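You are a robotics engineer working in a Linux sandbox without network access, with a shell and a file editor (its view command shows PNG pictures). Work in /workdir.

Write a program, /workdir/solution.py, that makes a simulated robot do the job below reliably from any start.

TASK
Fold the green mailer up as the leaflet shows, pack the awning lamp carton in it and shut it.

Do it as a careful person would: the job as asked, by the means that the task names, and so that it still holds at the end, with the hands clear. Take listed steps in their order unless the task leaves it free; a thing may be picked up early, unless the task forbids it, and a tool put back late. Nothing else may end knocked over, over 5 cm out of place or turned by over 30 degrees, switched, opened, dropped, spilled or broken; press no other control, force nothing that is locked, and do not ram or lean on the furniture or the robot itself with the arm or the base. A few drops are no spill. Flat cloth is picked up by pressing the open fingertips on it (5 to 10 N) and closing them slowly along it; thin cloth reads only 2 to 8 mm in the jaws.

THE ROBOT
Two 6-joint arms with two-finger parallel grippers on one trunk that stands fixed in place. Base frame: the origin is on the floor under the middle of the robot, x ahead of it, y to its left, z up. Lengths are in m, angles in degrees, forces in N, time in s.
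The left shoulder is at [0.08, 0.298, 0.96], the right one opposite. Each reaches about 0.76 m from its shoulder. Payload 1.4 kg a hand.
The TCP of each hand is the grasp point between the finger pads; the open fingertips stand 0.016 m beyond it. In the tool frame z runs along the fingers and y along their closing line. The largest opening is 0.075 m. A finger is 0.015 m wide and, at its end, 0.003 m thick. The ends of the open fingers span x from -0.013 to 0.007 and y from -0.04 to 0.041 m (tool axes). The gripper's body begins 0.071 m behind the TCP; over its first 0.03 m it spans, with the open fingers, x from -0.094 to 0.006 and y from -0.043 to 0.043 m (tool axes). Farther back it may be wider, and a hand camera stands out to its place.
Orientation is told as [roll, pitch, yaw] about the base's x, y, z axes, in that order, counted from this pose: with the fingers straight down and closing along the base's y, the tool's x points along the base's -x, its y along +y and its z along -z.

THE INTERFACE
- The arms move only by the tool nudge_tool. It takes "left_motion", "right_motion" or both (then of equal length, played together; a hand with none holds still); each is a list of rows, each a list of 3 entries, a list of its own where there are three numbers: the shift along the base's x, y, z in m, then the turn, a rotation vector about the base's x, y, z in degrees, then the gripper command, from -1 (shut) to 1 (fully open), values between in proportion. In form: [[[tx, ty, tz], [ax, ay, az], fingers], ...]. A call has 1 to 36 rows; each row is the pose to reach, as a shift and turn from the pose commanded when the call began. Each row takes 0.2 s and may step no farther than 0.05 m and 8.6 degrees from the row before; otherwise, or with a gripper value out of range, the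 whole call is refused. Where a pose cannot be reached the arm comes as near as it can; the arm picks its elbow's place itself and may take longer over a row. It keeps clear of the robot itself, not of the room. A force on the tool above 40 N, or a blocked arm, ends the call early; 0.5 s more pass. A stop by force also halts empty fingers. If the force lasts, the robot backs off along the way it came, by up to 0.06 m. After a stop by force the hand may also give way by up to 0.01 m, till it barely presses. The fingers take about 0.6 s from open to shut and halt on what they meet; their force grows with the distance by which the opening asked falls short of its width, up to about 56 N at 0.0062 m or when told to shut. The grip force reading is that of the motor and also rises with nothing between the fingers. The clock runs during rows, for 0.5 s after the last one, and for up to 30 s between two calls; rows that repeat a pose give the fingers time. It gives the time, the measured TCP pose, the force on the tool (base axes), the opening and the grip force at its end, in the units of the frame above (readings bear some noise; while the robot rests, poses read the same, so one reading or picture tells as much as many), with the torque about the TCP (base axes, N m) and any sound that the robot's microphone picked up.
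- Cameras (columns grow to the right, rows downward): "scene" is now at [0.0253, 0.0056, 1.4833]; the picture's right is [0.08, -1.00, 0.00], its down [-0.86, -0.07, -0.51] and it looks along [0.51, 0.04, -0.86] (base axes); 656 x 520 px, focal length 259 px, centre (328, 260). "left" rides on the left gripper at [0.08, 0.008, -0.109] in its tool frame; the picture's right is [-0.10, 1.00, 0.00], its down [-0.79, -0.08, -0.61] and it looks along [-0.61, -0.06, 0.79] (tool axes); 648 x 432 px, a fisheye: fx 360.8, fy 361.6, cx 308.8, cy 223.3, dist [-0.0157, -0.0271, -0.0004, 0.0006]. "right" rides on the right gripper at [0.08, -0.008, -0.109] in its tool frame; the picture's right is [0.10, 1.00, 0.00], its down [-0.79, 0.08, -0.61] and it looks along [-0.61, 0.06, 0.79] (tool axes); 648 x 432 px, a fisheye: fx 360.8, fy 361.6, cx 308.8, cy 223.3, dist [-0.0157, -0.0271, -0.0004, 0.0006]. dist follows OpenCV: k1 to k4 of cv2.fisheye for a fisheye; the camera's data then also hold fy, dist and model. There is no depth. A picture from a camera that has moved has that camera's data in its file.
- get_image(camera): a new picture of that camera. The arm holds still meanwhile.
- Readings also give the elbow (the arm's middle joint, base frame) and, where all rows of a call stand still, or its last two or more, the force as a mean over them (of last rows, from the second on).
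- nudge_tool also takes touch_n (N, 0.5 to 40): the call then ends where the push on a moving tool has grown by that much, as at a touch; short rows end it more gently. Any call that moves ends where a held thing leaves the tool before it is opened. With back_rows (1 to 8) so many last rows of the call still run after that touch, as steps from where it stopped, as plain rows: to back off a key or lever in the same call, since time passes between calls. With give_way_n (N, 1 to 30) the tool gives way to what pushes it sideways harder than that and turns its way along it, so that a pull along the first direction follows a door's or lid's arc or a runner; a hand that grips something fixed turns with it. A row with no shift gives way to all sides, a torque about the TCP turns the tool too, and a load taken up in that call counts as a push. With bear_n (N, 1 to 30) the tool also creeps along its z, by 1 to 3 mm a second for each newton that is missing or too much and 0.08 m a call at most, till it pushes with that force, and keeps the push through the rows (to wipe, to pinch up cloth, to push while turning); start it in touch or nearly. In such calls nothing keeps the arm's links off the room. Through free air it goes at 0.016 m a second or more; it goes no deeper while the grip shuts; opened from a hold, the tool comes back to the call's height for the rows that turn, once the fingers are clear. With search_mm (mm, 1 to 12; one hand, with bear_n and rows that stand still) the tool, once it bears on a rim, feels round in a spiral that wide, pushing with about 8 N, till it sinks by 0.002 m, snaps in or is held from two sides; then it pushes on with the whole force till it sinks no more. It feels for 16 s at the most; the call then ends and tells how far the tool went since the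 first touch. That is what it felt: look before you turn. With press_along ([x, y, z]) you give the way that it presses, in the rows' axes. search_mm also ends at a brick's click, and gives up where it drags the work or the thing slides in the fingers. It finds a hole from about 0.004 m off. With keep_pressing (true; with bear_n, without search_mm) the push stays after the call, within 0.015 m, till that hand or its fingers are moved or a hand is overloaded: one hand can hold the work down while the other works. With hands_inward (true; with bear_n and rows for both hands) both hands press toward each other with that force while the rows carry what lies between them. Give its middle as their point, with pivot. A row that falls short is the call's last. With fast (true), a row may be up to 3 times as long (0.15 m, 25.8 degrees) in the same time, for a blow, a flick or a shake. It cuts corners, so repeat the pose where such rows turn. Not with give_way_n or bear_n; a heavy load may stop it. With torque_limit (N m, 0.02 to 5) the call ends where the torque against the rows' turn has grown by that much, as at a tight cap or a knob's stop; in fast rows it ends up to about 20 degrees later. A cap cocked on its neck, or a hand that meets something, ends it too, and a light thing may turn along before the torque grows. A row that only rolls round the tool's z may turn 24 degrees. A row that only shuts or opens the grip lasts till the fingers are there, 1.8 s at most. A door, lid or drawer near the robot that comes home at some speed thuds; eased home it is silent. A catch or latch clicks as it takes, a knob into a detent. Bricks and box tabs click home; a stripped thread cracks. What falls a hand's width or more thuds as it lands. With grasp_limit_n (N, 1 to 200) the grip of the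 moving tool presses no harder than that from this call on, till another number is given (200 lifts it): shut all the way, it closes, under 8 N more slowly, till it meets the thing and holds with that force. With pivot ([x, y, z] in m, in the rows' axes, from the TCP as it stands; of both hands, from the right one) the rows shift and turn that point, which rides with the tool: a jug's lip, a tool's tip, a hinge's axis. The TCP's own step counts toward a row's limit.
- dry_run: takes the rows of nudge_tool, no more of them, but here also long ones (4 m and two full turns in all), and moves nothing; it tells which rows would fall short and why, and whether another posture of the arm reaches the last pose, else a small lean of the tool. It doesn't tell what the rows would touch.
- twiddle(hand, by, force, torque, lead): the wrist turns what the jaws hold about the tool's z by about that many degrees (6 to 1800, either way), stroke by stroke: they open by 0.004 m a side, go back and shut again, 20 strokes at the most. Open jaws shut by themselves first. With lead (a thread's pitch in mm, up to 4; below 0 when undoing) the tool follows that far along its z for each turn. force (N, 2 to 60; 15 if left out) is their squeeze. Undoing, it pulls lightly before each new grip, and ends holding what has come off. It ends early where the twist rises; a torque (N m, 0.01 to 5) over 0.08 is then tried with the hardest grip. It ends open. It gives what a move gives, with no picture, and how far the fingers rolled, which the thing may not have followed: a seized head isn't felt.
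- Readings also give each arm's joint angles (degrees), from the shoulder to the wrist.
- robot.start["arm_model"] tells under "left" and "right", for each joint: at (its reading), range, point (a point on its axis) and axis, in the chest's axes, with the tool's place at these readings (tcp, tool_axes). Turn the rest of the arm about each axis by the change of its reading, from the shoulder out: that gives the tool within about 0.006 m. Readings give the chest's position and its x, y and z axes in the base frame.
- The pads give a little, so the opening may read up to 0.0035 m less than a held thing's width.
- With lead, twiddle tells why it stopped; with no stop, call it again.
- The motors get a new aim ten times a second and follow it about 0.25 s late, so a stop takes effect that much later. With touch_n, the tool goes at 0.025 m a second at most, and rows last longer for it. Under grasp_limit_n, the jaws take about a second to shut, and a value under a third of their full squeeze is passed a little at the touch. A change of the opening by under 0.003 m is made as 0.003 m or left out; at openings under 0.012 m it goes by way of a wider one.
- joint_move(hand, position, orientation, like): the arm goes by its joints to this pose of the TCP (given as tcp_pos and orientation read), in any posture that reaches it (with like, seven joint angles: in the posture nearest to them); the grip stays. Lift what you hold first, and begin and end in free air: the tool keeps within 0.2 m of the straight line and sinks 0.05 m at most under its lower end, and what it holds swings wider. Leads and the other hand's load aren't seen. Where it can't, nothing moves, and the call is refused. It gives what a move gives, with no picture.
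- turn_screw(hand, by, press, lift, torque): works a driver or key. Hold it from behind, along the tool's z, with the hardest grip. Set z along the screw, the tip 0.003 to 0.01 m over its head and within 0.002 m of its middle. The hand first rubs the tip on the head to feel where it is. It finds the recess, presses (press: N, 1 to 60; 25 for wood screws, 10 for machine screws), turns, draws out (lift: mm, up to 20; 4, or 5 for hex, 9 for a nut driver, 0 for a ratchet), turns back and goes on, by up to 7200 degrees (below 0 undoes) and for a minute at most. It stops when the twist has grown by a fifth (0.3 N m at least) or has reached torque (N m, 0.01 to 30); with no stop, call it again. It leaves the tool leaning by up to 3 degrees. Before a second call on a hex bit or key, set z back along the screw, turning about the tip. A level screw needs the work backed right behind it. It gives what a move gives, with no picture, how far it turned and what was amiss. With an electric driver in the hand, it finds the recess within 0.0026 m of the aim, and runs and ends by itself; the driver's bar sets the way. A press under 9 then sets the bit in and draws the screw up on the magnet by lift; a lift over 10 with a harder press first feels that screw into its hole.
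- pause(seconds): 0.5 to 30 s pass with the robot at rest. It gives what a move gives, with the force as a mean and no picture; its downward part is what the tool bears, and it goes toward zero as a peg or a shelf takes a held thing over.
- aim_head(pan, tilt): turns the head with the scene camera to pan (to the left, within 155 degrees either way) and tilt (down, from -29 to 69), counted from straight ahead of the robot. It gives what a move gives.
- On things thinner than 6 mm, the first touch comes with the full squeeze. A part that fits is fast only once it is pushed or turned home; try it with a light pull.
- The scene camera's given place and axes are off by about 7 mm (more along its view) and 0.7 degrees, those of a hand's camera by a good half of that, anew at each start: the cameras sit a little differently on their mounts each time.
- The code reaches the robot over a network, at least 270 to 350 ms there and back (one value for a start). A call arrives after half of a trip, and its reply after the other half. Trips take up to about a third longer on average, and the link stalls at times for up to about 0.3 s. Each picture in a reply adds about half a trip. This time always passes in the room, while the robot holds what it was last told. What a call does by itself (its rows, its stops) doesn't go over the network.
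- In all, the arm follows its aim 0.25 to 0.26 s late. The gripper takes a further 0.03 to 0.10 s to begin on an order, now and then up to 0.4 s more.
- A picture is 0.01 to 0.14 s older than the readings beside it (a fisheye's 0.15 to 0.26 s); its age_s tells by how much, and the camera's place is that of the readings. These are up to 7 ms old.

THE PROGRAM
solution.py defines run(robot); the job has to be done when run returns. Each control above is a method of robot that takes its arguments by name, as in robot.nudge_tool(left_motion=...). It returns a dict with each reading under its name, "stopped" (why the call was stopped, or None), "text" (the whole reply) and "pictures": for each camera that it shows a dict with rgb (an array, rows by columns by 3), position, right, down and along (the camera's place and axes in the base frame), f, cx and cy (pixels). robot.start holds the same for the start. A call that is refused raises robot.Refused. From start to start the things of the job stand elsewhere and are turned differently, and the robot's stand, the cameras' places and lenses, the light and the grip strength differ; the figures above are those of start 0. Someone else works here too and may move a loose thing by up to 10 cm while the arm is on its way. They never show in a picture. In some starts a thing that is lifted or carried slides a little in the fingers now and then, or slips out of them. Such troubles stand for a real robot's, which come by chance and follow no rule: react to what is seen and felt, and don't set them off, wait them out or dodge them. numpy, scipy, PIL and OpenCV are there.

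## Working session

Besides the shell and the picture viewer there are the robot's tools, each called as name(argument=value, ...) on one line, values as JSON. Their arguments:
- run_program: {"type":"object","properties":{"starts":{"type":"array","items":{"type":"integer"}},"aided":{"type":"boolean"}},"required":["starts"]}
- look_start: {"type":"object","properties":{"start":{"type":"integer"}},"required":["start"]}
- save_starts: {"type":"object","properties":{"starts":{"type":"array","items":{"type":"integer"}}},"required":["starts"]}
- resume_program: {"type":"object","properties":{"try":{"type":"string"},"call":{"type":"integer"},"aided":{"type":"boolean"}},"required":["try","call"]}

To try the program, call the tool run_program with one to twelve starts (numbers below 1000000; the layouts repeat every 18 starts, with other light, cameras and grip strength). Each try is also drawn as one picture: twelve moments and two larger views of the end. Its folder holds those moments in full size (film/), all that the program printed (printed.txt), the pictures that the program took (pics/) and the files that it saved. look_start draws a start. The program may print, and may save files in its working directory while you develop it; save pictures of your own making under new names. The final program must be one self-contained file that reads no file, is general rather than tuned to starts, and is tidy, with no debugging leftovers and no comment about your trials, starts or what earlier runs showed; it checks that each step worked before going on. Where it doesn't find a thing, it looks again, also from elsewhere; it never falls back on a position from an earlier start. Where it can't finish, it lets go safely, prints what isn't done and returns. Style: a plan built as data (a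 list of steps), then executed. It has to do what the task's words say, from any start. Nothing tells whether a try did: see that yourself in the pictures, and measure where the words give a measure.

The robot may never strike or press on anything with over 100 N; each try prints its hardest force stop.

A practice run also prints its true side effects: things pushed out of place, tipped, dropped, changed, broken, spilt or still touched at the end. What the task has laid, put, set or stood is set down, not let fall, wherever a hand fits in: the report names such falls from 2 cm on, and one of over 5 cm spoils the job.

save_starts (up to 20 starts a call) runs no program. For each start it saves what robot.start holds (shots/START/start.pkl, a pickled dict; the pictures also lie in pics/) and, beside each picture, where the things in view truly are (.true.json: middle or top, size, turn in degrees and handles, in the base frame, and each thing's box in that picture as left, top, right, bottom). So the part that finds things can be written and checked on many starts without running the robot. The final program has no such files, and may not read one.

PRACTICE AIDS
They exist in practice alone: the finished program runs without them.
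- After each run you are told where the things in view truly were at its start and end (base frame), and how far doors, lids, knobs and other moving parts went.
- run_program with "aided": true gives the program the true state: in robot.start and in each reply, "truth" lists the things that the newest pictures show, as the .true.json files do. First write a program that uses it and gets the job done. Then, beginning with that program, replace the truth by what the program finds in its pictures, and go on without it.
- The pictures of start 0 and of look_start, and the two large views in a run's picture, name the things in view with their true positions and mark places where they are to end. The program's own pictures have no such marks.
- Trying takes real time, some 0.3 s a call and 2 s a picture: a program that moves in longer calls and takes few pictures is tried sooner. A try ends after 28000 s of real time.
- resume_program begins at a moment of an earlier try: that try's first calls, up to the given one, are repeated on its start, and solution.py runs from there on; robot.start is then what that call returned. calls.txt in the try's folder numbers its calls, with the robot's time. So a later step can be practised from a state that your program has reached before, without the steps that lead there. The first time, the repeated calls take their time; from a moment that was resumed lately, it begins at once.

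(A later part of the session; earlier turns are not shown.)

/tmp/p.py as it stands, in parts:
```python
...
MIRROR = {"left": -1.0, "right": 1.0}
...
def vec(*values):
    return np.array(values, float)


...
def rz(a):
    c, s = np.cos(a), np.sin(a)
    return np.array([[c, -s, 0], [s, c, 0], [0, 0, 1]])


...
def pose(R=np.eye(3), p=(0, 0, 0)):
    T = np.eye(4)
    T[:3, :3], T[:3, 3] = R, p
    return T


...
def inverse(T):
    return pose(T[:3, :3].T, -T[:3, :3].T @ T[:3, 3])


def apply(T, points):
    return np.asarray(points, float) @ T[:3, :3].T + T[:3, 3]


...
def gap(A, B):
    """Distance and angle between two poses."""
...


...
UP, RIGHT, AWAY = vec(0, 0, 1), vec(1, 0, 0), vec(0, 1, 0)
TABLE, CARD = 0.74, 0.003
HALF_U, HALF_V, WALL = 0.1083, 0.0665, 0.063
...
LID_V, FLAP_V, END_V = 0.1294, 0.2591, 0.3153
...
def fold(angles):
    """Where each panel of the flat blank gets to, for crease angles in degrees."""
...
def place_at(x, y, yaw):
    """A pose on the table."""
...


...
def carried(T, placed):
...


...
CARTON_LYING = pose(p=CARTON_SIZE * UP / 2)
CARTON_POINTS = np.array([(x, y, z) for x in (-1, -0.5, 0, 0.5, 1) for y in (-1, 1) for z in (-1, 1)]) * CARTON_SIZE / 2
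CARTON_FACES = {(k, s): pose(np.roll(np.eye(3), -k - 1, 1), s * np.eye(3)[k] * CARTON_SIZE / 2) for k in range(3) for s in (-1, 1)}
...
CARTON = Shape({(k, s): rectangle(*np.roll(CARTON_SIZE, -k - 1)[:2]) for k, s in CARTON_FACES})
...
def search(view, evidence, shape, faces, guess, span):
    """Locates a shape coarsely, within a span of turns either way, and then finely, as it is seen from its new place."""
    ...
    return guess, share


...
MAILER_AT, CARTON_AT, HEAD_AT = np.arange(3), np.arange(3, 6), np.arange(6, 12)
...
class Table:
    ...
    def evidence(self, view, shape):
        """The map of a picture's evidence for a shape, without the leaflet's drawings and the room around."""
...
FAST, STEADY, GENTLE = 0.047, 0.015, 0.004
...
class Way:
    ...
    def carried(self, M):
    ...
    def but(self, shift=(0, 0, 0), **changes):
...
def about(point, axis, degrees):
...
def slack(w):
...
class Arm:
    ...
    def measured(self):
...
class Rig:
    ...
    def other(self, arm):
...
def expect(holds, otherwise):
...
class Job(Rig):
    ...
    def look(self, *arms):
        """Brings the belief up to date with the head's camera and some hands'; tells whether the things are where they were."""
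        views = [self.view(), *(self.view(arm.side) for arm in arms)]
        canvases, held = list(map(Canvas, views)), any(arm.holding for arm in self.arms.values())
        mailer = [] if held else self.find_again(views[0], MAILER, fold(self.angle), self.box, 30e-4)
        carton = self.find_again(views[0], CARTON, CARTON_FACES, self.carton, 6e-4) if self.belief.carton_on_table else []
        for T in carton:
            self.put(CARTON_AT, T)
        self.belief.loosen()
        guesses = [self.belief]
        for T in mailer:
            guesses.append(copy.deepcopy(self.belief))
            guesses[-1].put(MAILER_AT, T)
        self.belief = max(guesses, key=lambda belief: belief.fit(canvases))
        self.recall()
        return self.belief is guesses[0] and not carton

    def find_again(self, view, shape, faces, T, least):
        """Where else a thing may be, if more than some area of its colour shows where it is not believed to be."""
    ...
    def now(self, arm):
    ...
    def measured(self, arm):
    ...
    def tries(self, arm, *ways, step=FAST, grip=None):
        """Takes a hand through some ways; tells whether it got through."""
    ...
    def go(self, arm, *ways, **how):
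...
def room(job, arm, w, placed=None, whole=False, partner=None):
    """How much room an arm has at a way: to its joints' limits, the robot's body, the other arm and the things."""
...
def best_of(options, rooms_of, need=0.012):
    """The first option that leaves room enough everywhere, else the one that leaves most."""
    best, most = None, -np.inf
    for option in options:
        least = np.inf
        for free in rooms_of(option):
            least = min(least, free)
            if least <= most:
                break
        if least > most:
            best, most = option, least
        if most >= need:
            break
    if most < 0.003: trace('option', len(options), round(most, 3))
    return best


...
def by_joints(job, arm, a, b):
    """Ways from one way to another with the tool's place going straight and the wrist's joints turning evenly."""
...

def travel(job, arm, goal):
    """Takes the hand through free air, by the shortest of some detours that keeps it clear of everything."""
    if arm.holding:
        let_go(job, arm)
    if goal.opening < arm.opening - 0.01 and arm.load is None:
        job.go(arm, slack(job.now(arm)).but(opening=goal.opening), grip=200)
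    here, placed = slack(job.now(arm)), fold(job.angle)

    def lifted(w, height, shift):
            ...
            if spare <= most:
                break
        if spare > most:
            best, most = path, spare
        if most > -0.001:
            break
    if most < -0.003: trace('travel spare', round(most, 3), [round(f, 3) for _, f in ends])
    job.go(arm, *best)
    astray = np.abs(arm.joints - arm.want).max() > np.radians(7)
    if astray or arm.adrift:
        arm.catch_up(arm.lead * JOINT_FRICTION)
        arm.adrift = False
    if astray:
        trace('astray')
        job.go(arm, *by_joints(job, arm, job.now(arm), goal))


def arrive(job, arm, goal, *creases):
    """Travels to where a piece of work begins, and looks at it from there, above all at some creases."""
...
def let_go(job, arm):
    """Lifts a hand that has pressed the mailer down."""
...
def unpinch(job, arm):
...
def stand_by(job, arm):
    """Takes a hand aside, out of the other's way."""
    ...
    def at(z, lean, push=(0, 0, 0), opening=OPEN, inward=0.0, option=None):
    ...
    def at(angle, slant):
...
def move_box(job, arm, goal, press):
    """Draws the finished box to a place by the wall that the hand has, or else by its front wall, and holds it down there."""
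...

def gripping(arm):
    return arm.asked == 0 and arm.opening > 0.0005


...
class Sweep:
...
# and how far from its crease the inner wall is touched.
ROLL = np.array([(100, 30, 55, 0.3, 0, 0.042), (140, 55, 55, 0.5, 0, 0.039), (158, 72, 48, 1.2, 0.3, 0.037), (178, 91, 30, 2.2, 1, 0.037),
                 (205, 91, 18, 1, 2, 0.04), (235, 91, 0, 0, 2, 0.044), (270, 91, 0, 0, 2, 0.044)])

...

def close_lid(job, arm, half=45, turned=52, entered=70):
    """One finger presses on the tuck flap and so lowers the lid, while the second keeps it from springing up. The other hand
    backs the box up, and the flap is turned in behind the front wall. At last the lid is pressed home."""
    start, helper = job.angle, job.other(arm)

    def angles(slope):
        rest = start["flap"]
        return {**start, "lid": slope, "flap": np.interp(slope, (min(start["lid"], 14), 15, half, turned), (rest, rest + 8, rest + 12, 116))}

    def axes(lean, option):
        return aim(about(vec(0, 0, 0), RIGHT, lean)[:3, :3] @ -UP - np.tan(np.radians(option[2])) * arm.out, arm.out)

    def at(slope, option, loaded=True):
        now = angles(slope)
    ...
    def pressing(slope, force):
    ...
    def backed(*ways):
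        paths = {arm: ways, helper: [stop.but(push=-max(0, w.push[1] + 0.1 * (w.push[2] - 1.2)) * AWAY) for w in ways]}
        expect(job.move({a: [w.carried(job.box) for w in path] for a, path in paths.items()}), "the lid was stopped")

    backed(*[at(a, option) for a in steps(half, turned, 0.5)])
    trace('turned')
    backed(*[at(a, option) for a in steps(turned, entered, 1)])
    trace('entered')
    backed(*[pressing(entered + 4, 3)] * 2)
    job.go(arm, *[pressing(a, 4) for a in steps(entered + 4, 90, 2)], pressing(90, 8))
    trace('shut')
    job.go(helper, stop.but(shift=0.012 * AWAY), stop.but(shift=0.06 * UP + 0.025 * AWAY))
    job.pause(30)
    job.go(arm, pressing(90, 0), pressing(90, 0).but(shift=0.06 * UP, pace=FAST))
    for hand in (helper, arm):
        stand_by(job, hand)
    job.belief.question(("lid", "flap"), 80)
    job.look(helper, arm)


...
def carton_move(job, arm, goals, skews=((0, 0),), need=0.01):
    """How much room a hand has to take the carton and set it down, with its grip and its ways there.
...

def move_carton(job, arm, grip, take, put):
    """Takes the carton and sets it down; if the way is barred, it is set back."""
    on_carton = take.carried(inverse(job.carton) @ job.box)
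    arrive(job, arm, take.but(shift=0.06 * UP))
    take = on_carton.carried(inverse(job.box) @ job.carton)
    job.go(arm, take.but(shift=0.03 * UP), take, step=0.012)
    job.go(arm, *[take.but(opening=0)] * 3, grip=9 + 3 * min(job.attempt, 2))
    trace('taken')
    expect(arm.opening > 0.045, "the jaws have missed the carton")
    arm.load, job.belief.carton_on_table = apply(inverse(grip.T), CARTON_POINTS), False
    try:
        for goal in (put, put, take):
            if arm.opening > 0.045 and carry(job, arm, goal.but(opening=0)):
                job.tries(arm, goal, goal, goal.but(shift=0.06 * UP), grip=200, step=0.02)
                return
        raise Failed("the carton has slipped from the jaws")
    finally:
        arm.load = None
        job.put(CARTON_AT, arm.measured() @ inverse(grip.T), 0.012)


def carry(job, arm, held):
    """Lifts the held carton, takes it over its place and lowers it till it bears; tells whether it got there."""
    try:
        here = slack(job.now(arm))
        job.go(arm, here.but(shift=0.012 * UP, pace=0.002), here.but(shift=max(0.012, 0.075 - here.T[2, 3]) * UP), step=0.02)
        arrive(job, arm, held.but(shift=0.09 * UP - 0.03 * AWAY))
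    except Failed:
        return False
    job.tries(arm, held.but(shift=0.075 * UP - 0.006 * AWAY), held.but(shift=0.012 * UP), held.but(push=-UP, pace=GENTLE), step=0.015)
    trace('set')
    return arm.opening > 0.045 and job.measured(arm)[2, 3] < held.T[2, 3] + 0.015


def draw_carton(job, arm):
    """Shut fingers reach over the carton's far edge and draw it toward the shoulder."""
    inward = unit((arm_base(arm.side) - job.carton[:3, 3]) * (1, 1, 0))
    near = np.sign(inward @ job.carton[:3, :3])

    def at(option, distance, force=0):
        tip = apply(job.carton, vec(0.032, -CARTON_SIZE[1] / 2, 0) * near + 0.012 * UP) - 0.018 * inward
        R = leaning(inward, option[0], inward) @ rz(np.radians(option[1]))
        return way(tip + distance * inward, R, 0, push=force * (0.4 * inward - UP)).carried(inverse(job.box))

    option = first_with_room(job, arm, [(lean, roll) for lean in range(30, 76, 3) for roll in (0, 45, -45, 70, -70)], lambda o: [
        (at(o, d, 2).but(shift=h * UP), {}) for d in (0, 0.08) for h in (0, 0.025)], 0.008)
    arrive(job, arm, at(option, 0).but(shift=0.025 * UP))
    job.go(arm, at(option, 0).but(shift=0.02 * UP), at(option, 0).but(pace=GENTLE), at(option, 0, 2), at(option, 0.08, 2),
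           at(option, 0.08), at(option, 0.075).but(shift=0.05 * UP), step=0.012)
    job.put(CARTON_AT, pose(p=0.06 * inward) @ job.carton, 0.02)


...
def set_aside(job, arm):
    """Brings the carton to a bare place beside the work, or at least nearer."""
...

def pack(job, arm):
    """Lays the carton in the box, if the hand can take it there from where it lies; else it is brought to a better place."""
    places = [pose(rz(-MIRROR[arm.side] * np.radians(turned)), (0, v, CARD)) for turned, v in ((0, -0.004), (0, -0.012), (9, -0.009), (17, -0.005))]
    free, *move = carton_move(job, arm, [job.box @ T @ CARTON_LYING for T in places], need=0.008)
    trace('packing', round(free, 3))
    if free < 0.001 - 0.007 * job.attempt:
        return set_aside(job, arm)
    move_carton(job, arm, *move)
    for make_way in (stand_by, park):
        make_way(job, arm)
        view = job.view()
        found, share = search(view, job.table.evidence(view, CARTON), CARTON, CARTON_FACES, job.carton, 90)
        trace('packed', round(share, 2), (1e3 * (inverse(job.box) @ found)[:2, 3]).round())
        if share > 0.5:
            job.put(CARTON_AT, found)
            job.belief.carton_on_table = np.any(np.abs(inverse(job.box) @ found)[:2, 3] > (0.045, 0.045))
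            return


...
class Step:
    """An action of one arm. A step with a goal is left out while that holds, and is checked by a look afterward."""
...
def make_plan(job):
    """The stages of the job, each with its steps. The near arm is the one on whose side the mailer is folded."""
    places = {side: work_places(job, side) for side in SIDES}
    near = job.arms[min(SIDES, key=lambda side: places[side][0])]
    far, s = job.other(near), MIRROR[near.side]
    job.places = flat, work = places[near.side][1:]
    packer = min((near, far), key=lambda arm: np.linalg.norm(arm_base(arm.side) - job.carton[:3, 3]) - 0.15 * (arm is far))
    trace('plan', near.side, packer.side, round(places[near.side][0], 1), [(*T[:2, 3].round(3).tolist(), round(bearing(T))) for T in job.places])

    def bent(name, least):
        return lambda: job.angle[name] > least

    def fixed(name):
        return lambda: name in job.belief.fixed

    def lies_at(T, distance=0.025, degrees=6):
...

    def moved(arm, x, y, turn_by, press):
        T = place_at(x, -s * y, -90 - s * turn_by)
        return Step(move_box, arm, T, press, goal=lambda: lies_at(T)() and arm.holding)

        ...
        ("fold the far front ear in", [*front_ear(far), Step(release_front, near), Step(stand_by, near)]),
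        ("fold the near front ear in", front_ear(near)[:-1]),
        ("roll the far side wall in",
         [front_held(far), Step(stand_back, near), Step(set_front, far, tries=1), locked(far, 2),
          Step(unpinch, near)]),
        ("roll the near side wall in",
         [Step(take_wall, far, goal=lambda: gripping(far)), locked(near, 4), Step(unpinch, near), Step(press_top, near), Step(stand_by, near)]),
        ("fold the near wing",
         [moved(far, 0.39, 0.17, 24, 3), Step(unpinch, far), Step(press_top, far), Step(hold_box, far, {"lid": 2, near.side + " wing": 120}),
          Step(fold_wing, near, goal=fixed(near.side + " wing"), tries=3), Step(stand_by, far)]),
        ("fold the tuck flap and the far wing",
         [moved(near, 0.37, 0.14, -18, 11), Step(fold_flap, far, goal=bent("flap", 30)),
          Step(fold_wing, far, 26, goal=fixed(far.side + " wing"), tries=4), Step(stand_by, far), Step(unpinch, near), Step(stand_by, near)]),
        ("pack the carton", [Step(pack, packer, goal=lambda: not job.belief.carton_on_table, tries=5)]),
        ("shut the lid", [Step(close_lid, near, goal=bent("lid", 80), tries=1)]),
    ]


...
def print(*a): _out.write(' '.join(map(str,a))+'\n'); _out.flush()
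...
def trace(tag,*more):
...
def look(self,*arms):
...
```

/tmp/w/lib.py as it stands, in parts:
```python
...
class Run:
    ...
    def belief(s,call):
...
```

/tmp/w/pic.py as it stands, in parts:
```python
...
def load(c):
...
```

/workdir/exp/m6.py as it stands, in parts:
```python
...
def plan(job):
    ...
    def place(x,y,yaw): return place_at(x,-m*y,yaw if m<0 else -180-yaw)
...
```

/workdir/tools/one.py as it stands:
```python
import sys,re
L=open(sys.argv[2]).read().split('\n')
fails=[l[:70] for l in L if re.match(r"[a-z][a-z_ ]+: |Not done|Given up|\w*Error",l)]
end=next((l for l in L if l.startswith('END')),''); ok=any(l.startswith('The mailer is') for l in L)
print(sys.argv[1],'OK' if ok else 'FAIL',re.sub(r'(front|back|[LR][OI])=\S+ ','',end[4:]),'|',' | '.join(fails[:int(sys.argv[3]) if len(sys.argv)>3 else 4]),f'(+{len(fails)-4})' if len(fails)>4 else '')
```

```bash
cd /workdir; grep -h "upright" runs/044_start*/log.txt | sed -E 's/ [0-9]+s @[-0-9,]+//' | cut -c1-70 | tr '\n' ';' | cut -c1-1500; echo; grep -B7 -A6 "is blocked" runs/044_start158/log.txt | cut -c1-170; echo; grep -B16 -A14 "raise_front has not" runs/044_start150/log.txt | cut -c1-170
```

```text
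  upright 9.4 7.8 [272] l[-87,48,36]w2 r[65,-56,45]w3 front=88;  upright 10.3 9.1 [274] l[-45,-72,43]w3 r[110,15,40]w2 front=88;  upright 10.2 7.9 [287] l[-112,22,40]w2 r[44,-67,41]w2 front=90;  upright -1.4 5.9 [288] l[-112,22,40]w2 r[44,-69,41]w2 ;  upright 10.5 9.5 [282] l[-98,34,41]w2 r[55,-65,44]w3 front=89;  upright 8.4 7.5 [327] l[-123,23,35]w2 r[24,-70,45]w2 front=87;  upright 1.1 8.4 [328] l[-123,23,35]w2 r[24,-70,45]w2 ;  upright 8.5 6.5 [273] l[-115,22,41]w2 r[43,-73,41]w2 front=87;  upright 1.1 7.2 [274] l[-115,22,41]w2 r[43,-72,41]w2 ;  upright 9.1 7.2 [288] l[-103,31,37]w2 r[50,-66,42]w3 front=88;  upright 10.2 8.3 [355] l[-107,30,38]w2 r[34,-67,46]w3 front=88;  upright 9.0 7.1 [422] l[-106,32,37]w2 r[40,-67,42]w3 front=88;  upright 9.8 8.2 [294] l[-103,50,33]w2 r[56,-52,43]w2 front=88;  upright 9.3 6.9 [296] l[-109,45,37]w2 r[49,-56,42]w2 front=89;  upright 8.4 6.6 [273] l[-104,30,32]w2 r[51,-74,43]w2 front=88;  upright 9.5 3.1 [273] l[-98,51,28]w2 r[56,-60,41]w4 ;  upright 9.5 7.8 [301] l[-101,45,38]w2 r[56,-55,43]w2 front=89;  upright 9.7 8.3 [285] l[-106,33,38]w2 r[37,-66,43]w3 front=88;

STAGE 8 roll the far side wall in
== stand_back l [266] 553s @423,171,-89  LBE=90 LO=46 LFE=92
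    look 267 l [368,183,376,183,376,183] box[5,13]-1 carton[5,5]-1 front:71/79 
  pinched [271] 564s @424,172,-88 l[-95,79,46]w2 r[52,-64,42]w2 
  stands [90 88 40] [272] 572s @419,175,-86 tilt(1, 2) l[-99,50,29]w2 r[53,-63,42]w2 LBE=86 back=87
== set_front r [272] 572s @419,175,-86 tilt(1, 2)  
  upright 9.5 3.1 [273] 573s @418,177,-85 l[-98,51,28]w2 r[56,-60,41]w4 
set_front: the front wall is blocked
    look 274 r [267,24,289,138,288,138] box[7,13]-1 carton[4,2]-1 LBE:90/86 LFE:97/92 
roll the far side wall in: set_front has not worked
  RECOVER [276] 576s @417,177,-85 l[-98,51,28]w2 r[70,-66,97]w19 front=88
    look 278  [265,272] box[5,13]-1 carton[2,1]-1 LBE:90/86 LO:37/41 LFE:97/92 
    look 281 lr [372,391,521] box[6,12]-1 carton[0,0]+0 LFE:96/92 
== hold_front r [284] 592s @412,176,-84  back=39 LO=41

== raise_front r [181] 357s @419,141,-91  LT=1 LI=14
    look 183 r [229,138,229,139,229,139] box[-17,-5]+2 carton[-2,0]+0  
    look 188 l [241,179] box[-16,-5]+2 carton[0,-1]+0  
  rocked [191] 379s @426,139,-91 tilt(7, 8) l[-73,147,58]w0 r[-10,-154,47]w0 lid=2 flap=4
  under [192] 382s @427,139,-91 tilt(4, 6) l[-72,147,58]w0 r[-17,-129,6]w0 back=37
  holds [197] 394s @425,139,-91 l[-31,16,-3]w0 r[-17,-127,6]w0 lid=-3
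  started [198] 396s @425,139,-91 l[-31,16,-3]w0 r[-17,-81,52]w0 
  stage 78 short -25 gain 1.0 [199] 398s @425,139,-91 l[-31,16,-3]w0 r[-15,-62,62]w0 
  stage 113 short -15 gain 0.7 [200] 400s @425,139,-91 l[-31,16,-3]w0 r[-6,-40,50]w0 
  stage 148 short -17 gain 0.7 [201] 402s @425,139,-91 l[-31,16,-3]w0 r[5,-28,14]w0 
  stage 148 short -17 gain 0.7 [202] 405s @425,139,-91 l[-31,16,-3]w0 r[3,-27,15]w0 
  stage 148 short -17 gain 0.65 [204] 410s @425,139,-91 l[-31,16,-3]w0 r[4,-28,14]w0 
  stage 148 short -18 gain 0.65 [206] 417s @424,139,-91 l[-31,17,-3]w0 r[4,-27,13]w0 
  stage 148 short -19 gain 0.65 [208] 426s @424,139,-91 l[-31,17,-3]w0 r[5,-27,12]w0 
  stage 148 short -19 gain 0.65 [210] 439s @424,139,-91 l[-31,17,-3]w0 r[6,-27,11]w0 
    look 213 r [190,90,230,145] box[-17,-5]+2 carton[0,-1]+0  
raise the front wall: raise_front has not worked
  RECOVER [215] 445s @424,139,-91 l[-25,34,122]w0 r[10,-110,129]w0 flap=1
    look 217  [199] box[-16,-5]+2 carton[0,-1]+0  
    look 220 lr [490,290,294] box[-16,-5]+2 carton[0,-1]+0  
== raise_front r [223] 460s @424,139,-91  
    look 225 r [248,146] box[-16,-5]+2 carton[-1,1]+0  
    look 230 l [233,172] box[-16,-5]+2 carton[0,0]-1  
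  rocked [233] 480s @431,138,-91 tilt(7, 8) l[-73,147,58]w0 r[21,-155,47]w0 lid=3 flap=4
  under [234] 484s @432,137,-91 tilt(4, 6) l[-74,147,58]w0 r[15,-129,4]w0 
  holds [239] 496s @431,137,-91 l[2,16,-2]w0 r[15,-127,4]w0 front=13 lid=-2
  started [240] 498s @431,137,-91 l[2,15,-4]w0 r[14,-113,33]w0 front=40
  stage 78 short -1 gain 1.0 [241] 500s @431,137,-91 l[2,15,-4]w0 r[13,-86,53]w0 front=71
  stage 113 short 3 gain 0.98 [242] 502s @431,137,-91 l[2,15,-3]w0 r[14,-61,49]w0 front=101
  stage 148 short 2 gain 1.1 [243] 503s @431,137,-91 l[2,16,-3]w0 r[18,-35,33]w0 front=140 LFE=-9 RFE=-9
  stage 148 short -1 gain 1.16 [244] 506s @431,137,-91 l[2,16,-3]w0 r[17,-33,31]w0 front=144 LFE=-22 RFE=-22
```

```bash
cd /workdir; cat sim/run.py | head -70; cat exp/dev.py; cat tools/sum.sh tools/bg.sh
```

```text
"""usage: run.py prog.py start [k=v ...]"""
import sys,time,os
sys.path[:0]=['/workdir/sim','/workdir/tools']
from world import *
from mont import montage
def trial(prog,start,out=None,extra={},**par):
    W=World(start,**par); out=out or f'/tmp/sim{start}'; os.makedirs(out,exist_ok=True); src=open(prog).read(); os.chdir(out)
    if 'frm' in par:
        import zlib,base64; S=pickle.load(open(f"/tmp/snap/{start}_{par['frm']}.pkl",'rb')); W.restore(S['world']); extra={'STATE':base64.b85encode(zlib.compress(pickle.dumps(S),1))}
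    W.number=start; G={'SIM':W,**extra}; exec(compile(src,prog,'exec'),G); W.job=G['run'](W); return W,G
if __name__=='__main__':
    par={k:(v if k in('st','arm') else eval(v)) for k,v in (a.split('=',1) for a in sys.argv[3:])}; t=time.time(); par.setdefault('film',1); par.setdefault('blind',0); keep=par.pop('keep',20)
    if 'st' in par: par['angles']=json.load(open('/workdir/sim/states.json'))[str(par.pop('st'))]
    W,G=trial(os.path.abspath(sys.argv[1]),int(sys.argv[2]),**par)
    print(open('log.txt').read()); print('sim',round(W.d.time),'real',round(time.time()-t),{k:round(v,2) for k,v in W.P.items() if k in('k','mu_f','mu_c','sett')})
    if W.film: montage([f for _,f in W.film][-keep:],'/workdir/out/film.png',cols=4,labels=[l for l,_ in W.film][-keep:])
    if getattr(W,'cuts',None): montage(W.cuts[-35:],'/workdir/out/cut.png',cols=7,labels=['']*35)


# ---- development wrapper
import sys,pickle,time,zlib,base64,traceback
np.set_printoptions(precision=4, suppress=True, linewidth=170)
_out=open('log.txt','w'); _print=print
def print(*a): _out.write(' '.join(map(str,a))+'\n'); _out.flush()
SIM=globals().get('SIM')
SHORT={'front wall':'front','back wall':'back','lid':'lid','tuck flap':'flap'}
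for _s in SIDES:
    SHORT.update({_s+' front ear':_s+' front ear',_s+' back ear':_s+' back ear',_s+' outer wall':_s+' outer',_s+' wall top':_s+' top',_s+' inner wall':_s+' inner',_s+' lid wing':_s+' wing'})
ABBR={n:''.join(w[0] for w in n.split()).upper() if ' ' in n else n for n in PANELS}
class D:
    job=None; calls=0; box=None; carton=None; angles={}; tilt=(0,0); shown={}; log=[]; states={}; looks=[]; t=0; planned=None; plan=None; when={}; t0=time.time(); counts=[]; ctilt=0; stage=None
def observe(r):
    D.t=r.get('time_s',D.t)
    for t in r.get('truth') or []:
        n=t['name'][13:]
        if t['name']=='green mailer': D.box=pose(rz(np.radians(t['yaw'])),[t['centre'][0],t['centre'][1],0.74]); D.tilt=(t['tilt'],round(t['centre'][2]*1e3-741.5))
        elif n in SHORT: D.angles[SHORT[n]]=t['now']; D.when[SHORT[n]]=D.calls
        elif 'carton' in t['name']: D.carton=pose(rz(np.radians(t['yaw'])),t['centre']); D.ctilt=t['tilt']
class Spy:
    def __init__(self,robot): self._r=robot; self.Refused=robot.Refused; self.start=robot.start; observe(robot.start)
    def __getattr__(self,name):
        def call(**kw):
            if D.t>globals().get('LIMIT',1500): raise KeyError('too long')
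            r=getattr(self._r,name)(**kw); D.calls+=1; observe(r)
            extra=[l for l in r['text'].split('\n') if l.strip() and not l.startswith(('left_','right_','chest','head','time_s','stops so far','left joints','right joints'))]
            if extra and not r.get('pictures'): print('   TEXT',D.calls,' '.join(extra).replace('out of reach, approached as far as the arm can','SHORT').replace('; the commanded pose is now the measured one','')[:230])
            if not SIM: D.log.append(dict(call=D.calls,name=name,kw=kw,r={k:v for k,v in r.items() if k!='pictures'},want={s:(a.want,a.offset,a.push) for s,a in D.job.arms.items()}))
            return r
        return call
def mm(v): return str((np.asarray(v)*1e3).round().astype(int).tolist()).replace(' ','')
def where(T): return f'{T[0,3]*1e3:.0f},{T[1,3]*1e3:.0f},{bearing(T):.0f}'
def trace(tag,*more):
    job=D.job; B=job.box if D.box is None else D.box; angles=D.angles or job.angle
    def tip(a): return apply(inverse(B)@(SIM.body(a.side+'T') if SIM else a.measured()),vec(0,0,TIP))
    text=' '.join(map(str,(tag,*more)))
    if tag=='option' and any(f.name=='carton_move' for f in traceback.extract_stack()): return
    if tag in('option','travel spare','plan','aside','packing'): return print('     ',text)
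    print(('' if tag=='==' else '  ')+f"{text} [{D.calls}] {D.t:.0f}s @{where(B)}"+(f' tilt{D.tilt}' if D.tilt[0] or abs(D.tilt[1])>1 else ''),
          '' if tag=='==' else ' '.join(f"{s[0]}{mm(tip(a))}w{a.opening*1e3:.0f}" for s,a in job.arms.items() if tip(a)[2]<0.12 or a.opening<0.07),
          ' '.join(f'{ABBR[k]}={v:.0f}' for k,v in angles.items() if abs(v-D.shown.get(k,0))>2.5))
    if SIM and SIM.P.get('contacts'): print('      ',' '.join(f'{a}|{b}:{f:.1f}' for (a,b),f in sorted(SIM.contacts().items(),key=lambda x:-x[1])[:12] if f>0.4 and 'carton' not in a).replace('left','L').replace('right','R'))
    D.shown={k:v if abs(v-D.shown.get(k,0))>2.5 else D.shown.get(k,0) for k,v in angles.items()}
    if SIM and SIM.P.get('film'): SIM.film.append((text[:28],SIM.shot(**SIM.P.get('view',{}))))
    if not SIM and tag in globals().get('PICS',()): [job.robot.get_image(camera=c) for c in ('scene','left','right')]
def freeze(job):
    return pickle.dumps(dict(arms={s:vars(a) for s,a in job.arms.items()},belief=vars(job.belief),mounts=job.mounts,places=job.places,clicks=job.clicks,calls=D.calls))
def thaw(job,st):
    st=pickle.loads(st)
    for s,a in job.arms.items(): vars(a).update(st['arms'][s])
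    vars(job.belief).update(st['belief']); job.mounts,job.places,job.clicks,D.calls=st['mounts'],st['places'],st['clicks'],st['calls']; job.recall()
_init,_look,_absorb,_do_step,_make_plan,_survey,_run,_find=Job.__init__,Job.look,Belief.absorb,do_step,make_plan,survey,run,Job.find_again
def init(self,robot): D.job=self; _init(self,robot)
def absorb(self,view): n=_absorb(self,view); D.counts.append(n); return n
def look(self,*arms):
    D.counts=[]; before=freeze(self); c0=D.calls
    if SIM and SIM.P.get('blind'):
        self.pause(0.2); b=self.belief; b.ranges={}; b.unbent={}; b.x[:3]=*D.box[:2,3],np.radians(bearing(D.box)); b.x[3:6]=*D.carton[:2,3],np.radians(bearing(D.carton))
        for n,k in CREASE_AT.items():
            if n not in b.fixed: b.x[k]=np.radians(D.angles[n])
        for a in arms: b.x[JOINTS_AT[a.side][0]]=solve(a.side,pose(p=SIM.rng.normal(0,SIM.P.get('err',0),3))@SIM.body(a.side+'T'))[0]-a.joints
        self.recall(); return True
    ok=_look(self,*arms); text=''
    D.looks.append(dict(call=c0,before=before,after=freeze(self),sides=[a.side for a in arms],box=D.box,carton=D.carton,angles=dict(D.angles),when=dict(D.when)))
    if D.box is not None:
        E=inverse(D.box)@self.box; text=f'box{mm(E[:2,3])}{bearing(E):+.0f} '
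        if self.belief.carton_on_table and D.carton is not None: E=inverse(inverse(D.box)@D.carton)@inverse(self.box)@self.carton; text+=f'carton{mm(E[:2,3])}{(bearing(E)+90)%180-90:+.0f} '
        if SIM: text+=' '.join(a.side[0]+mm(apply(inverse(self.box)@a.measured(),TIP*UP)-apply(inverse(D.box)@SIM.body(a.side+'T'),TIP*UP)) for a in arms)+' '
        text+=' '.join(f'{ABBR[n]}:{self.angle[n]:.0f}/{v:.0f}' for n,v in D.angles.items() if abs(self.angle[n]-v)>4 and D.when[n]>c0)
    else: text=f'@{where(self.box)}'
    print('    look',c0,''.join(a.side[0] for a in arms),str(D.counts).replace(' ',''),text,'' if ok else 'MOVED'); return ok
Job.__init__,Job.look,Belief.absorb=init,look,absorb
def survey(job):
    if 'STATE' not in globals(): return _survey(job)
    S=pickle.loads(zlib.decompress(base64.b85decode(STATE))); job.table=Table.__new__(Table); vars(job.table).update(S['table']); thaw(job,S['planned']); D.resume=S
def make_plan(job):
    D.planned=freeze(job); D.plan=_make_plan(job); D.index={id(s):(i,k) for i,(_,st) in enumerate(D.plan) for k,s in enumerate(st)}; D.full=list(D.plan); D.skip=None
    if 'STATE' in globals():
        i,k=globals().get('AT') or D.resume['at']; thaw(job,D.resume['state']); D.skip=[id(s) for s in D.plan[i][1][:k]]; del D.plan[:i]
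    if SIM and 'upto' in SIM.P: D.plan[:]=[s for s in D.plan if D.full.index(s)<SIM.P['upto']]
    return D.plan
def do_step(job,step):
    if D.skip and id(step)==D.skip[0]: return D.skip.pop(0)
    i=D.full.index(D.plan[0]); k=[id(s) for s in D.full[i][1]].index(id(step)); first=all(at!=(i,k) for at,_ in D.states.values()); D.states.setdefault(D.calls,((i,k),freeze(job)))
    if k==0 and first and i!=D.stage: print('STAGE',i,D.plan[0][0])
    if SIM and k==0 and i!=D.stage and SIM.P.get('frm')!=i: pickle.dump(dict(world=SIM.snapshot(),table=vars(job.table),planned=D.planned,state=freeze(job),at=(i,0)),open(f'/tmp/snap/{SIM.number}_{i}.pkl','wb'))
    D.stage=i
    return _do_step(job,step)
_recover=recover
def recover(job):
    trace('RECOVER'); D.recovered=getattr(D,'recovered',0)+1
    if D.recovered>(SIM.P.get('recover',9) if SIM else globals().get('RECOVERIES',4)): raise KeyError('too many failures')
    _recover(job)
def run(robot):
    if 'STATE' in globals(): globals()['fit_mount']=lambda *a: None; robot.start['pictures']={s:None for s in SIDES}; _V=View; globals()['View']=lambda p,*a: p and _V(p,*a)
    try: _run(Spy(robot))
    except Exception: print(traceback.format_exc()[-900:])
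    job=D.job; B=job.box if D.box is None else D.box
    if D.carton is not None: print('END',' '.join(f'{ABBR[k]}={v:.0f}' for k,v in D.angles.items() if 'ear' not in k and 'top' not in k),'carton',mm((inverse(B)@D.carton)[:3,3]),round(bearing(inverse(B)@D.carton)),f'{D.t:.0f}s')
    if not SIM: pickle.dump(dict(log=D.log,states=D.states,looks=D.looks,planned=D.planned,table=job.table and vars(job.table)),open('log.pkl','wb')); print('real',round(time.time()-D.t0),'cpu',round(time.process_time()))
    return job
def why(job,arm,w,placed):
    other=job.other(arm); q,told=postures_of(job,arm,w); c=balls(arm.side,q,w.opening); r=BALL_RADIUS-WORKING; P=apply(inverse(job.box),c)
    near=min((float((MAILER.clearance({n:M},P)-r).min()),ABBR[n],int((MAILER.clearance({n:M},P)-r).argmin())) for n,M in placed.items())
    return dict(q=np.degrees(told).round().astype(int).tolist(),body=round(body_clearance(arm.side,balls(arm.side,told,w.opening))*1e3),arm=round(arm_clearance(c,balls(other.side,other.joints+other.offset,other.opening))*1e3),leaf=round((job.table.from_leaflet(c)-BALL_RADIUS).min()*1e3),card=(round(near[0]*1e3),*near[1:]))
#!/bin/bash
# usage: sum.sh prog "opts" starts... : one line per start
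p=$1; o=$2; shift; shift; export OMP_NUM_THREADS=1 OPENBLAS_NUM_THREADS=1; echo "$@" | tr ' ' '\n' | xargs -P2 -I{} sh -c "python3 /workdir/sim/run.py $p {} $o > /tmp/o{}.txt 2>&1"
for s in "$@"; do python3 /workdir/tools/one.py $s /tmp/o$s.txt; done
#!/bin/bash
# usage: bg.sh "opts" starts... : own-sim batch in the background -> /tmp/batch.txt, logs /tmp/b/
cp /tmp/p.py /tmp/pb.py; o=$1; shift; rm -rf /tmp/b; mkdir -p /tmp/b
(nice -n 19 /workdir/tools/sum.sh /tmp/pb.py "film=0 $o" "$@" > /tmp/batch.txt 2>&1; cp /tmp/o[0-9]*.txt /tmp/b/) > /dev/null 2>&1 &
```

```bash
cd /workdir; cat > /tmp/e1.py <<'E'
import sys; sys.path.insert(0,'/workdir/tools'); from ed import sub
s=open('/workdir/src/route.py').read()
a=s.index('def travel(job'); b=s.index('    astray = ')
s=s[:a]+'''def way_round(job, arm, here, goal):
    """The ways of the shortest of some detours that keeps an arm clear of everything, and how much room they have to spare.
    If none does, the best is bent about at random."""
    placed, chance = fold(job.angle), np.random.default_rng(0)
    ends = [(w.T, room(job, arm, w, placed, True)) for w in (here, goal)]
    if ends[1][1] < -0.005: trace('travel spare', 'goal', round(ends[1][1], 3))
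    expect(ends[1][1] > -0.025, f"the {arm.side} hand has no room at its goal")

    def lifted(w, height, shift):
        return w.but(shift=UP * max(0, height - w.T[2, 3]) + shift)

    def ways_of(via):
        return [w for a, b in zip([here, *via], [*via, goal]) for w in by_joints(job, arm, a, b)]

    def spares_of(via):
        for w in ways_of(via):
            need = min(np.interp(gap(w.T, T)[0], (0, 0.04, 0.15), (min(free, 0.027) - 0.002, np.clip(free + 0.004, 0.006, 0.025), 0.025))
                       for T, free in ends)
            yield room(job, arm, w, placed, True) - need

    shifts = [vec(0, 0, 0), -0.05 * AWAY, 0.07 * arm.out - 0.03 * AWAY, 0.04 * AWAY]
    detours = [[lifted(here, h, a), lifted(goal, h, b)] for h in (0.08, 0.12, 0.16, 0.2, 0.25) for a in shifts for b in shifts]
    detours.sort(key=lambda via: sum(gap(a.T, b.T)[0] for a, b in zip([here, *via], [*via, goal])))
    direct, corner = ways_of([]), (goal.T - here.T)[:3, 3] * (0.5, -0.5, 0)
    for shift in (corner, -corner, *sorted(chance.normal(0, 0.09, (100, 3)), key=np.linalg.norm)):
        detours.append([lifted(here, 0.08, 0), lifted(direct[len(direct) // 2], 0.1, vec(*shift[:2], abs(shift[2]))), lifted(goal, 0.08, 0)])
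    for spread in np.linspace(0.04, 0.015, 12):
        via = best_of(detours, spares_of, -0.001)
        spare = min(spares_of(via))
        if spare > -0.003:
            break
        detours = [via, *[[w.but(shift=chance.normal(0, spread, 3) * chance.integers(2)) for w in via] for _ in range(25)]]
    if spare < -0.003: trace('travel spare', round(spare, 3), [round(float(f), 3) for _, f in ends])
    return ways_of(via), spare


def travel(job, arm, goal):
    """Takes the hand through free air; slowly where it is tight, or with a load."""
    if arm.holding:
        let_go(job, arm)
    if goal.opening < arm.opening - 0.01 and arm.load is None:
        job.go(arm, slack(job.now(arm)).but(opening=goal.opening), grip=200)
    ways, spare = way_round(job, arm, slack(job.now(arm)), goal)
    expect(spare > (-0.028 if arm.load is None else -0.012), f"the {arm.side} hand has no way there")
    job.go(arm, *ways, step=FAST if spare > -0.003 and arm.load is None else 0.025)
'''+s[b:]
s=s.replace("    if most < 0.003: trace('option'","    if most < 0.003 < need: trace('option'")
open('/workdir/src/route.py','w').write(s)

s=open('/workdir/src/carton.py').read()
a=s.index('def move_carton'); b=s.index('def draw_carton')
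s=s[:a]+'''def move_carton(job, arm, grip, take, put):
    """Takes the carton and sets it down; if the way is barred, it is set back."""
    on_carton = take.carried(inverse(job.carton) @ job.box)
    arrive(job, arm, take.but(shift=0.06 * UP))
    origin = on_carton.carried(job.carton)
    take = origin.carried(inverse(job.box))
    job.go(arm, take.but(shift=0.03 * UP), take, step=0.012)
    job.go(arm, *[take.but(opening=0)] * 3, grip=9 + 3 * min(job.attempt, 2))
    trace('taken')
    expect(arm.opening > 0.045, "the jaws have missed the carton")
    arm.load, job.belief.carton_on_table = apply(inverse(grip.T), CARTON_POINTS), False
    if not any(carry(job, arm, put) and job.look(arm) and lower(job, arm, put) for _ in range(2)):
        put = origin.carried(inverse(job.box))
        if carry(job, arm, put):
            lower(job, arm, put)
    arm.load, held, there = None, arm.opening > 0.045, slack(job.now(arm)).but(opening=put.opening)
    job.put(CARTON_AT, arm.measured() @ inverse(grip.T), 0.012)
    expect(held, "the carton has slipped from the jaws")
    job.tries(arm, there, there, there.but(shift=0.06 * UP), grip=200, step=0.02)


def carry(job, arm, put):
    """Lifts the carton, if the hand still has it, and takes it over its place; tells whether it got there."""
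    here = slack(job.now(arm))
    try:
        expect(arm.opening > 0.045, "the jaws are empty")
        job.go(arm, here.but(shift=0.012 * UP, pace=0.002), here.but(shift=max(0.012, 0.075 - here.T[2, 3]) * UP), step=0.02)
        travel(job, arm, put.but(shift=0.09 * UP - 0.03 * AWAY, opening=0))
    except Failed as failure:
        print(f"carry: {failure}")
        return False
    return True


def lower(job, arm, put):
    """Lowers the carton till it bears; tells whether it got to its place."""
    held = put.but(opening=0)
    job.tries(arm, held.but(shift=0.075 * UP - 0.006 * AWAY), held.but(shift=0.012 * UP), held.but(push=-UP, pace=GENTLE), step=0.015)
    trace('set')
    return job.measured(arm)[2, 3] < held.T[2, 3] + 0.015


'''+s[b:]
a=s.index('def pack(')
s=s[:a]+'''def in_box(job):
    return np.all(np.abs(apply(inverse(job.box) @ job.carton, CARTON_POINTS))[:, :2] < (HALF_U, HALF_V))


def pack(job, arm):
    """Lays the carton in the box, if the hand can take it there from where it lies; else it is brought to a better place."""
    if not in_box(job):
        places = [pose(rz(-MIRROR[arm.side] * np.radians(turned)), (0, v, CARD)) @ CARTON_LYING
                  for turned, v in ((0, -0.004), (0, -0.012), (9, -0.009), (17, -0.005))]
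        free, *move = carton_move(job, arm, [job.box @ T for T in places], need=0.008)
        trace('packing', round(free, 3))
        if free < 0.001 - 0.007 * job.attempt or job.attempt == 2:
            return set_aside(job, arm)
        move_carton(job, arm, *move)
    for make_way in (stand_by, park):
        make_way(job, arm)
        view = job.view()
        found, share = search(view, job.table.evidence(view, CARTON), CARTON, CARTON_FACES, job.carton, 90)
        trace('packed', round(share, 2), (1e3 * (inverse(job.box) @ found)[:2, 3]).round())
        if share > 0.45:
            job.put(CARTON_AT, found)
            job.belief.carton_on_table = not in_box(job)
            return
'''
open('/workdir/src/carton.py','w').write(s)

sub('src/job.py',("""        carton = self.find_again(views[0], CARTON, CARTON_FACES, self.carton, 6e-4) if self.belief.carton_on_table else []
        for T in carton:
""","""        telling = [view for view in views if not view.side or gap(view.T, self.carton)[0] < 0.24] if self.belief.carton_on_table else []
        carton = [T for view in telling for T in self.find_again(view, CARTON, CARTON_FACES, self.carton, 12e-4 if view.side else 6e-4)]
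        for T in carton[-1:]:
"""))
sub('src/lid.py',("def close_lid(job, arm, half=45, turned=52, entered=70):","def close_lid(job, arm, entered=72):"),
("""    start, helper = job.angle, job.other(arm)

    def angles(slope):""","""    start, helper, half = job.angle, job.other(arm), np.clip(job.angle["lid"] + 2, 45, 60)
    turned = half + 7

    def angles(slope):"""),
("""    backed(*[pressing(entered + 4, 3)] * 2)
""","""    inside = at(entered, option)
    corner = apply(fold(angles(entered))["flap"], (FLAP_V + 0.034) * AWAY)
    backed(inside.carried(about(corner, RIGHT, -9)).but(push=inside.push - 1.5 * UP, pace=0.002))
    trace('tipped')
    backed(*[pressing(entered + 4, 3)] * 2)
"""),
("""    trace('shut')
""","""    trace('shut')
    expect(job.measured(arm)[2, 3] < pressing(90, 0).T[2, 3] + 0.004, "the tuck flap has stayed outside")
"""))
sub('src/folds.py',("(140, 55, 55, 0.5, 0, 0.039), (158, 72, 48, 1.2, 0.3, 0.037), (178, 91, 30, 2.2, 1, 0.037),\n                 (205, 91, 18, 1, 2, 0.04), (235, 91, 0, 0, 2, 0.044)","(140, 55, 55, 0.5, 0.2, 0.039), (158, 72, 48, 1.4, 1.6, 0.037), (178, 91, 30, 2.2, 3, 0.037),\n                 (205, 91, 18, 1, 2.8, 0.04), (235, 91, 0, 0, 2.2, 0.044)"))
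sub('src/hands.py',("def gripping(arm):",'''def fetch_box(job, arm, goal):
    """Brings back a box that has been pushed away."""
    move_box(job, arm, goal, 3)
    unpinch(job, arm)
    stand_by(job, arm)


def gripping(arm):'''))
sub('src/plan.py',("""    def moved(arm, x, y, turn_by, press):
        T = place_at(x, -s * y, -90 - s * turn_by)
""","""    def moved(arm, T, press):
"""),("moved(far, 0.39, 0.17, 24, 3)","moved(far, place_at(0.39, -s * 0.17, -90 - s * 24), 3)"),("moved(near, 0.37, 0.14, -18, 11)","moved(near, last, 11)"),
("""[Step(pack, packer, goal""","""
         [Step(fetch_box, near, last, goal=lies_at(last, 0.04, 14)), Step(pack, packer, goal"""),
("""    job.places = flat, work = places[near.side][1:]
""","""    job.places = flat, work = places[near.side][1:]
    last = place_at(0.37, -s * 0.14, -90 + s * 18)
"""),('("pack the carton", \n','("pack the carton",\n'))
E
python3 /tmp/e1.py; tools/bx.sh /tmp/p.py; cat tools/seq.py | head -40; ls /tmp/snap | grep -E "_(8|12|13)\.pkl" | tr '\n' ' '
```

```text
"""seq.py RUN... : replays the looks of real runs in order with /tmp/p.py, carrying the new crease estimates along"""
import sys,time; sys.path.insert(0,'/workdir/tools')
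from rl import *
G=load(); AT=G['CREASE_AT']; tot=np.zeros(5); ims=[]; labels=[]
for run in sys.argv[1:]:
    L=runlog(run); last=mine=None; lines=[]; t0=time.process_time(); n=0
    for look in L['looks']:
        if look['angles'].get('back',0)<15 and not os.environ.get('ALL'): continue
        old=rebuild(G,run,look,'after')
        def pre(job):
            b=job.belief
            if last is not None:
                for name,k in AT.items():
                    if name not in b.fixed and abs(b.x[k]-last.x[k])<1e-9:
                        if name in b.ranges: b.ranges[name]=tuple(np.array(b.ranges[name])+np.degrees(mine.x[k]-b.x[k]))
                        b.x[k]=mine.x[k]
                    elif name in b.ranges and name!='front' and name in b.unbent:
                        a=np.degrees(mine.x[k]); b.ranges[name]=min(b.ranges[name][0],a-8),max(b.ranges[name][1],a+8)
                    elif name=='front' and b.x[k]>1.2 and last.x[k]<0.3:
                        b.x[k]=np.radians(88)
                        for s in G['SIDES']: b.bend(s+' front ear',-12,16)
                b.x[:3]+=mine.x[:3]-last.x[:3]
            job.recall()
        job,views=replay(G,run,look,pre); last,mine=old.belief,job.belief; n+=1
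        fresh=[k for k,c in look['when'].items() if c>look['call'] and 'top' not in k and k not in mine.fixed]
        e=lambda j:{k:j.angle[k]-look['angles'][k] for k in fresh}
        new,was=e(job),e(old); tot+=[len(fresh),sum(abs(v)>8 for v in was.values()),sum(abs(v)>8 for v in new.values()),sum(abs(v)>16 for v in was.values()),sum(abs(v)>16 for v in new.values())]
        bad=' '.join(f"{G['ABBR'][k]}:{job.angle[k]:.0f}/{look['angles'][k]:.0f}" for k,v in new.items() if abs(v)>(6 if k in('front','back','lid') else 11))
        if str(look['call']) in os.environ.get('SHOW','').split():
            for v in views: ims.append(fit(overlay(G,job,v,[({**job.angle,**look['angles']},(0,255,255)),(job.angle,(255,0,0))],4 if v.side is None else 2),660,440)); labels.append(f"{run} {look['call']} {v.side}")
        if bad: lines.append(f"{look['call']}{''.join(s[0] for s in look['sides'])} {bad}")
    print(run,f'{(time.process_time()-t0)/max(n,1):.1f}s/look',' | '.join(lines),flush=True)
if ims: montage(ims,'/workdir/out/m.png',cols=2,labels=labels)
print('n, >8 old new, >16 old new',tot)
0_12.pkl 0_13.pkl 0_8.pkl 10_12.pkl 10_13.pkl 10_8.pkl 11_12.pkl 11_13.pkl 11_8.pkl 12_12.pkl 12_13.pkl 12_8.pkl 13_12.pkl 13_13.pkl 13_8.pkl 14_12.pkl 14_13.pkl 14_8.pkl 15_12.pkl 15_13.pkl 15_8.pkl 16_12.pkl 16_13.pkl 16_8.pkl 17_12.pkl 17_13.pkl 17_8.pkl 1_12.pkl 1_13.pkl 1_8.pkl 2_12.pkl 2_13.pkl 2_8.pkl 3_12.pkl 3_13.pkl 3_8.pkl 5_12.pkl 5_13.pkl 5_8.pkl 6_12.pkl 6_13.pkl 6_8.pkl 7_12.pkl 7_13.pkl 7_8.pkl 8_12.pkl 8_13.pkl 8_8.pkl 9_12.pkl 9_13.pkl 9_8.pkl 
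```

```bash
cd /workdir; sed -n 1,40p tools/rl.py | cut -c1-260
```

```text
"""replay of real looks. usage: rl.py RUN call [call...]  -> out/m.png (red: estimate, cyan: true angles at the estimated pose)"""
import sys,os,pickle,numpy as np,cv2,functools
sys.path.insert(0,'/workdir/tools')
from mont import montage
def load(prog='/tmp/p.py'):
    os.makedirs('/tmp/rl',exist_ok=True); os.chdir('/tmp/rl'); G={}; exec(compile(open(prog).read(),prog,'exec'),G); G['print']=print; return G
@functools.lru_cache(2)
def runlog(run): return pickle.load(open(f'/workdir/runs/{run}/log.pkl','rb'))
class Fake:
    def __init__(s,run,entries): s.e=list(entries); s.run=run
    def get_image(s,camera): return dict(pictures={camera:picture(s.run,s.e.pop(0)['call'],camera)})
def picture(run,call,camera):
    import json,glob; F=sorted((f for f in glob.glob(f'/workdir/runs/{run}/pics/*.png') if '/000_' not in f),key=lambda f:int(f.split('/')[-1].split('_')[0])); f=F[[e['call'] for e in runlog(run)['log'] if e['name']=='get_image'].index(call)][:-4]; assert f.en
def rebuild(G,run,look,when='before'):
    L=runlog(run); job=G['Job'].__new__(G['Job']); job.arms={s:G['Arm'].__new__(G['Arm']) for s in G['SIDES']}; job.belief=G['Belief'](); job.angle={}; job.attempt=0
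    job.table=G['Table'].__new__(G['Table']); vars(job.table).update(L['table']); G['thaw'](job,look[when]); G['D'].job=job
    job.robot=Fake(run,(e for e in L['log'] if e['call']>look['call'] and e['name']=='get_image')); return job
def replay(G,run,look,pre=None):
    job=rebuild(G,run,look); views=[]; v=job.view
    job.view=lambda *a: (views.append(v(*a)),views[-1])[1]
    if pre: pre(job)
    G['_look'](job,*[job.arms[s] for s in look['sides']]); return job,views
def overlay(G,job,view,sets,scale=2,crop=True):
    job.belief.set_camera(view); im=cv2.resize(np.ascontiguousarray(view.rgb),None,fx=scale,fy=scale,interpolation=cv2.INTER_CUBIC); P=[]
    for angles,col in sets:
        for n,M in G['carried'](job.box,G['fold'](angles)).items():
            p=view.project(G['apply'](M,G['MAILER'].rings[n])); P.append(p)
            if col: cv2.polylines(im,[np.round(((p+0.5)*scale-0.5)*8).astype(np.int32)],True,col,1,cv2.LINE_AA,3)
    P=np.vstack(P)*scale; a=np.maximum(P.min(0)-25,0).astype(int); b=(P.max(0)+25).astype(int)
    return im[a[1]:b[1],a[0]:b[0]] if crop else im
def fit(im,w,h):
    s=min(w/im.shape[1],h/im.shape[0]); im=cv2.resize(im,None,fx=s,fy=s,interpolation=cv2.INTER_AREA); out=np.zeros((h,w,3),np.uint8); out[:im.shape[0],:im.shape[1]]=im[:h,:w]; return out
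if __name__=='__main__':
    G=load(); ims=[]; labels=[]; run=None; plain=os.environ.get('PLAIN')
    for a in sys.argv[1:]:
        if '_' in a: run=a; continue
        look=min(runlog(run)['looks'],key=lambda l:abs(l['call']-int(a))); job,views=replay(G,run,look)
        print(run,look['call'],' '.join(f"{G['ABBR'][n]}:{job.angle[n]:.0f}/{v:.0f}" for n,v in look['angles'].items() if abs(job.angle[n]-v)>4))
        for v in views: ims.append(fit(overlay(G,job,v,[({**job.angle,**look['angles']},None if plain else (0,255,255)),(job.angle,None if plain else (255,0,0))],4 if v.side is None else 2),660,440)); labels.append(f"{run} {look['call']} {v.side}")
    montage(ims,'/workdir/out/m.png',cols=2,labels=labels)
```

```bash
cd /workdir; tools/sum.sh /tmp/p.py "film=0 frm=12 recover=2" 14 16; grep -E "spare|pack|tipped|entered|shut|carry" /tmp/o14.txt /tmp/o16.txt | cut -c1-170
```

```text
14 OK lid=91 flap=88 LW=103 RW=104 carton [0,-14,19] -1 864s |  
16 OK lid=91 flap=88 LW=101 RW=101 carton [1,-14,19] -1 863s |  
/tmp/o14.txt:STAGE 12 pack the carton
/tmp/o14.txt:== pack r [371] 746s @371,156,-108  front=90 back=90 lid=-7 flap=58 LFE=90 LBE=90 LO=90 LT=90 LI=90 LW=103 RFE=90 RBE=90 RO=90 RT=90 RI=90 RW=104
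/tmp/o14.txt:      packing 0.007
/tmp/o14.txt:  packed 0.86 [-4. -9.] [384] 774s @371,156,-108  
/tmp/o14.txt:STAGE 13 shut the lid
/tmp/o14.txt:  entered [398] 807s @372,155,-108 l[20,-42,81]w47 r[26,72,52]w0 lid=74 flap=105
/tmp/o14.txt:  tipped [399] 808s @372,155,-108 l[20,-37,83]w47 r[26,74,52]w0 
/tmp/o14.txt:  shut [401] 813s @365,159,-108 l[21,-65,59]w60 r[25,74,53]w0 lid=91 flap=89
/tmp/o14.txt:The mailer is folded, packed and shut.
/tmp/o16.txt:STAGE 12 pack the carton
/tmp/o16.txt:== pack r [368] 741s @368,154,-109  front=90 back=90 lid=-6 flap=57 LFE=90 LBE=90 LO=90 LT=90 LI=90 LW=101 RFE=90 RBE=90 RO=90 RT=90 RI=90 RW=101
/tmp/o16.txt:      packing 0.008
/tmp/o16.txt:  packed 0.85 [-4. -9.] [382] 774s @368,154,-109  
/tmp/o16.txt:STAGE 13 shut the lid
/tmp/o16.txt:  entered [396] 805s @369,154,-110 l[18,-39,83]w46 r[28,71,52]w0 lid=72 flap=110
/tmp/o16.txt:  tipped [397] 807s @369,154,-110 l[18,-32,87]w47 r[28,73,52]w0 flap=114
/tmp/o16.txt:  shut [399] 812s @356,159,-111 l[22,-60,59]w60 r[24,80,53]w0 lid=91 flap=89
/tmp/o16.txt:The mailer is folded, packed and shut.
```

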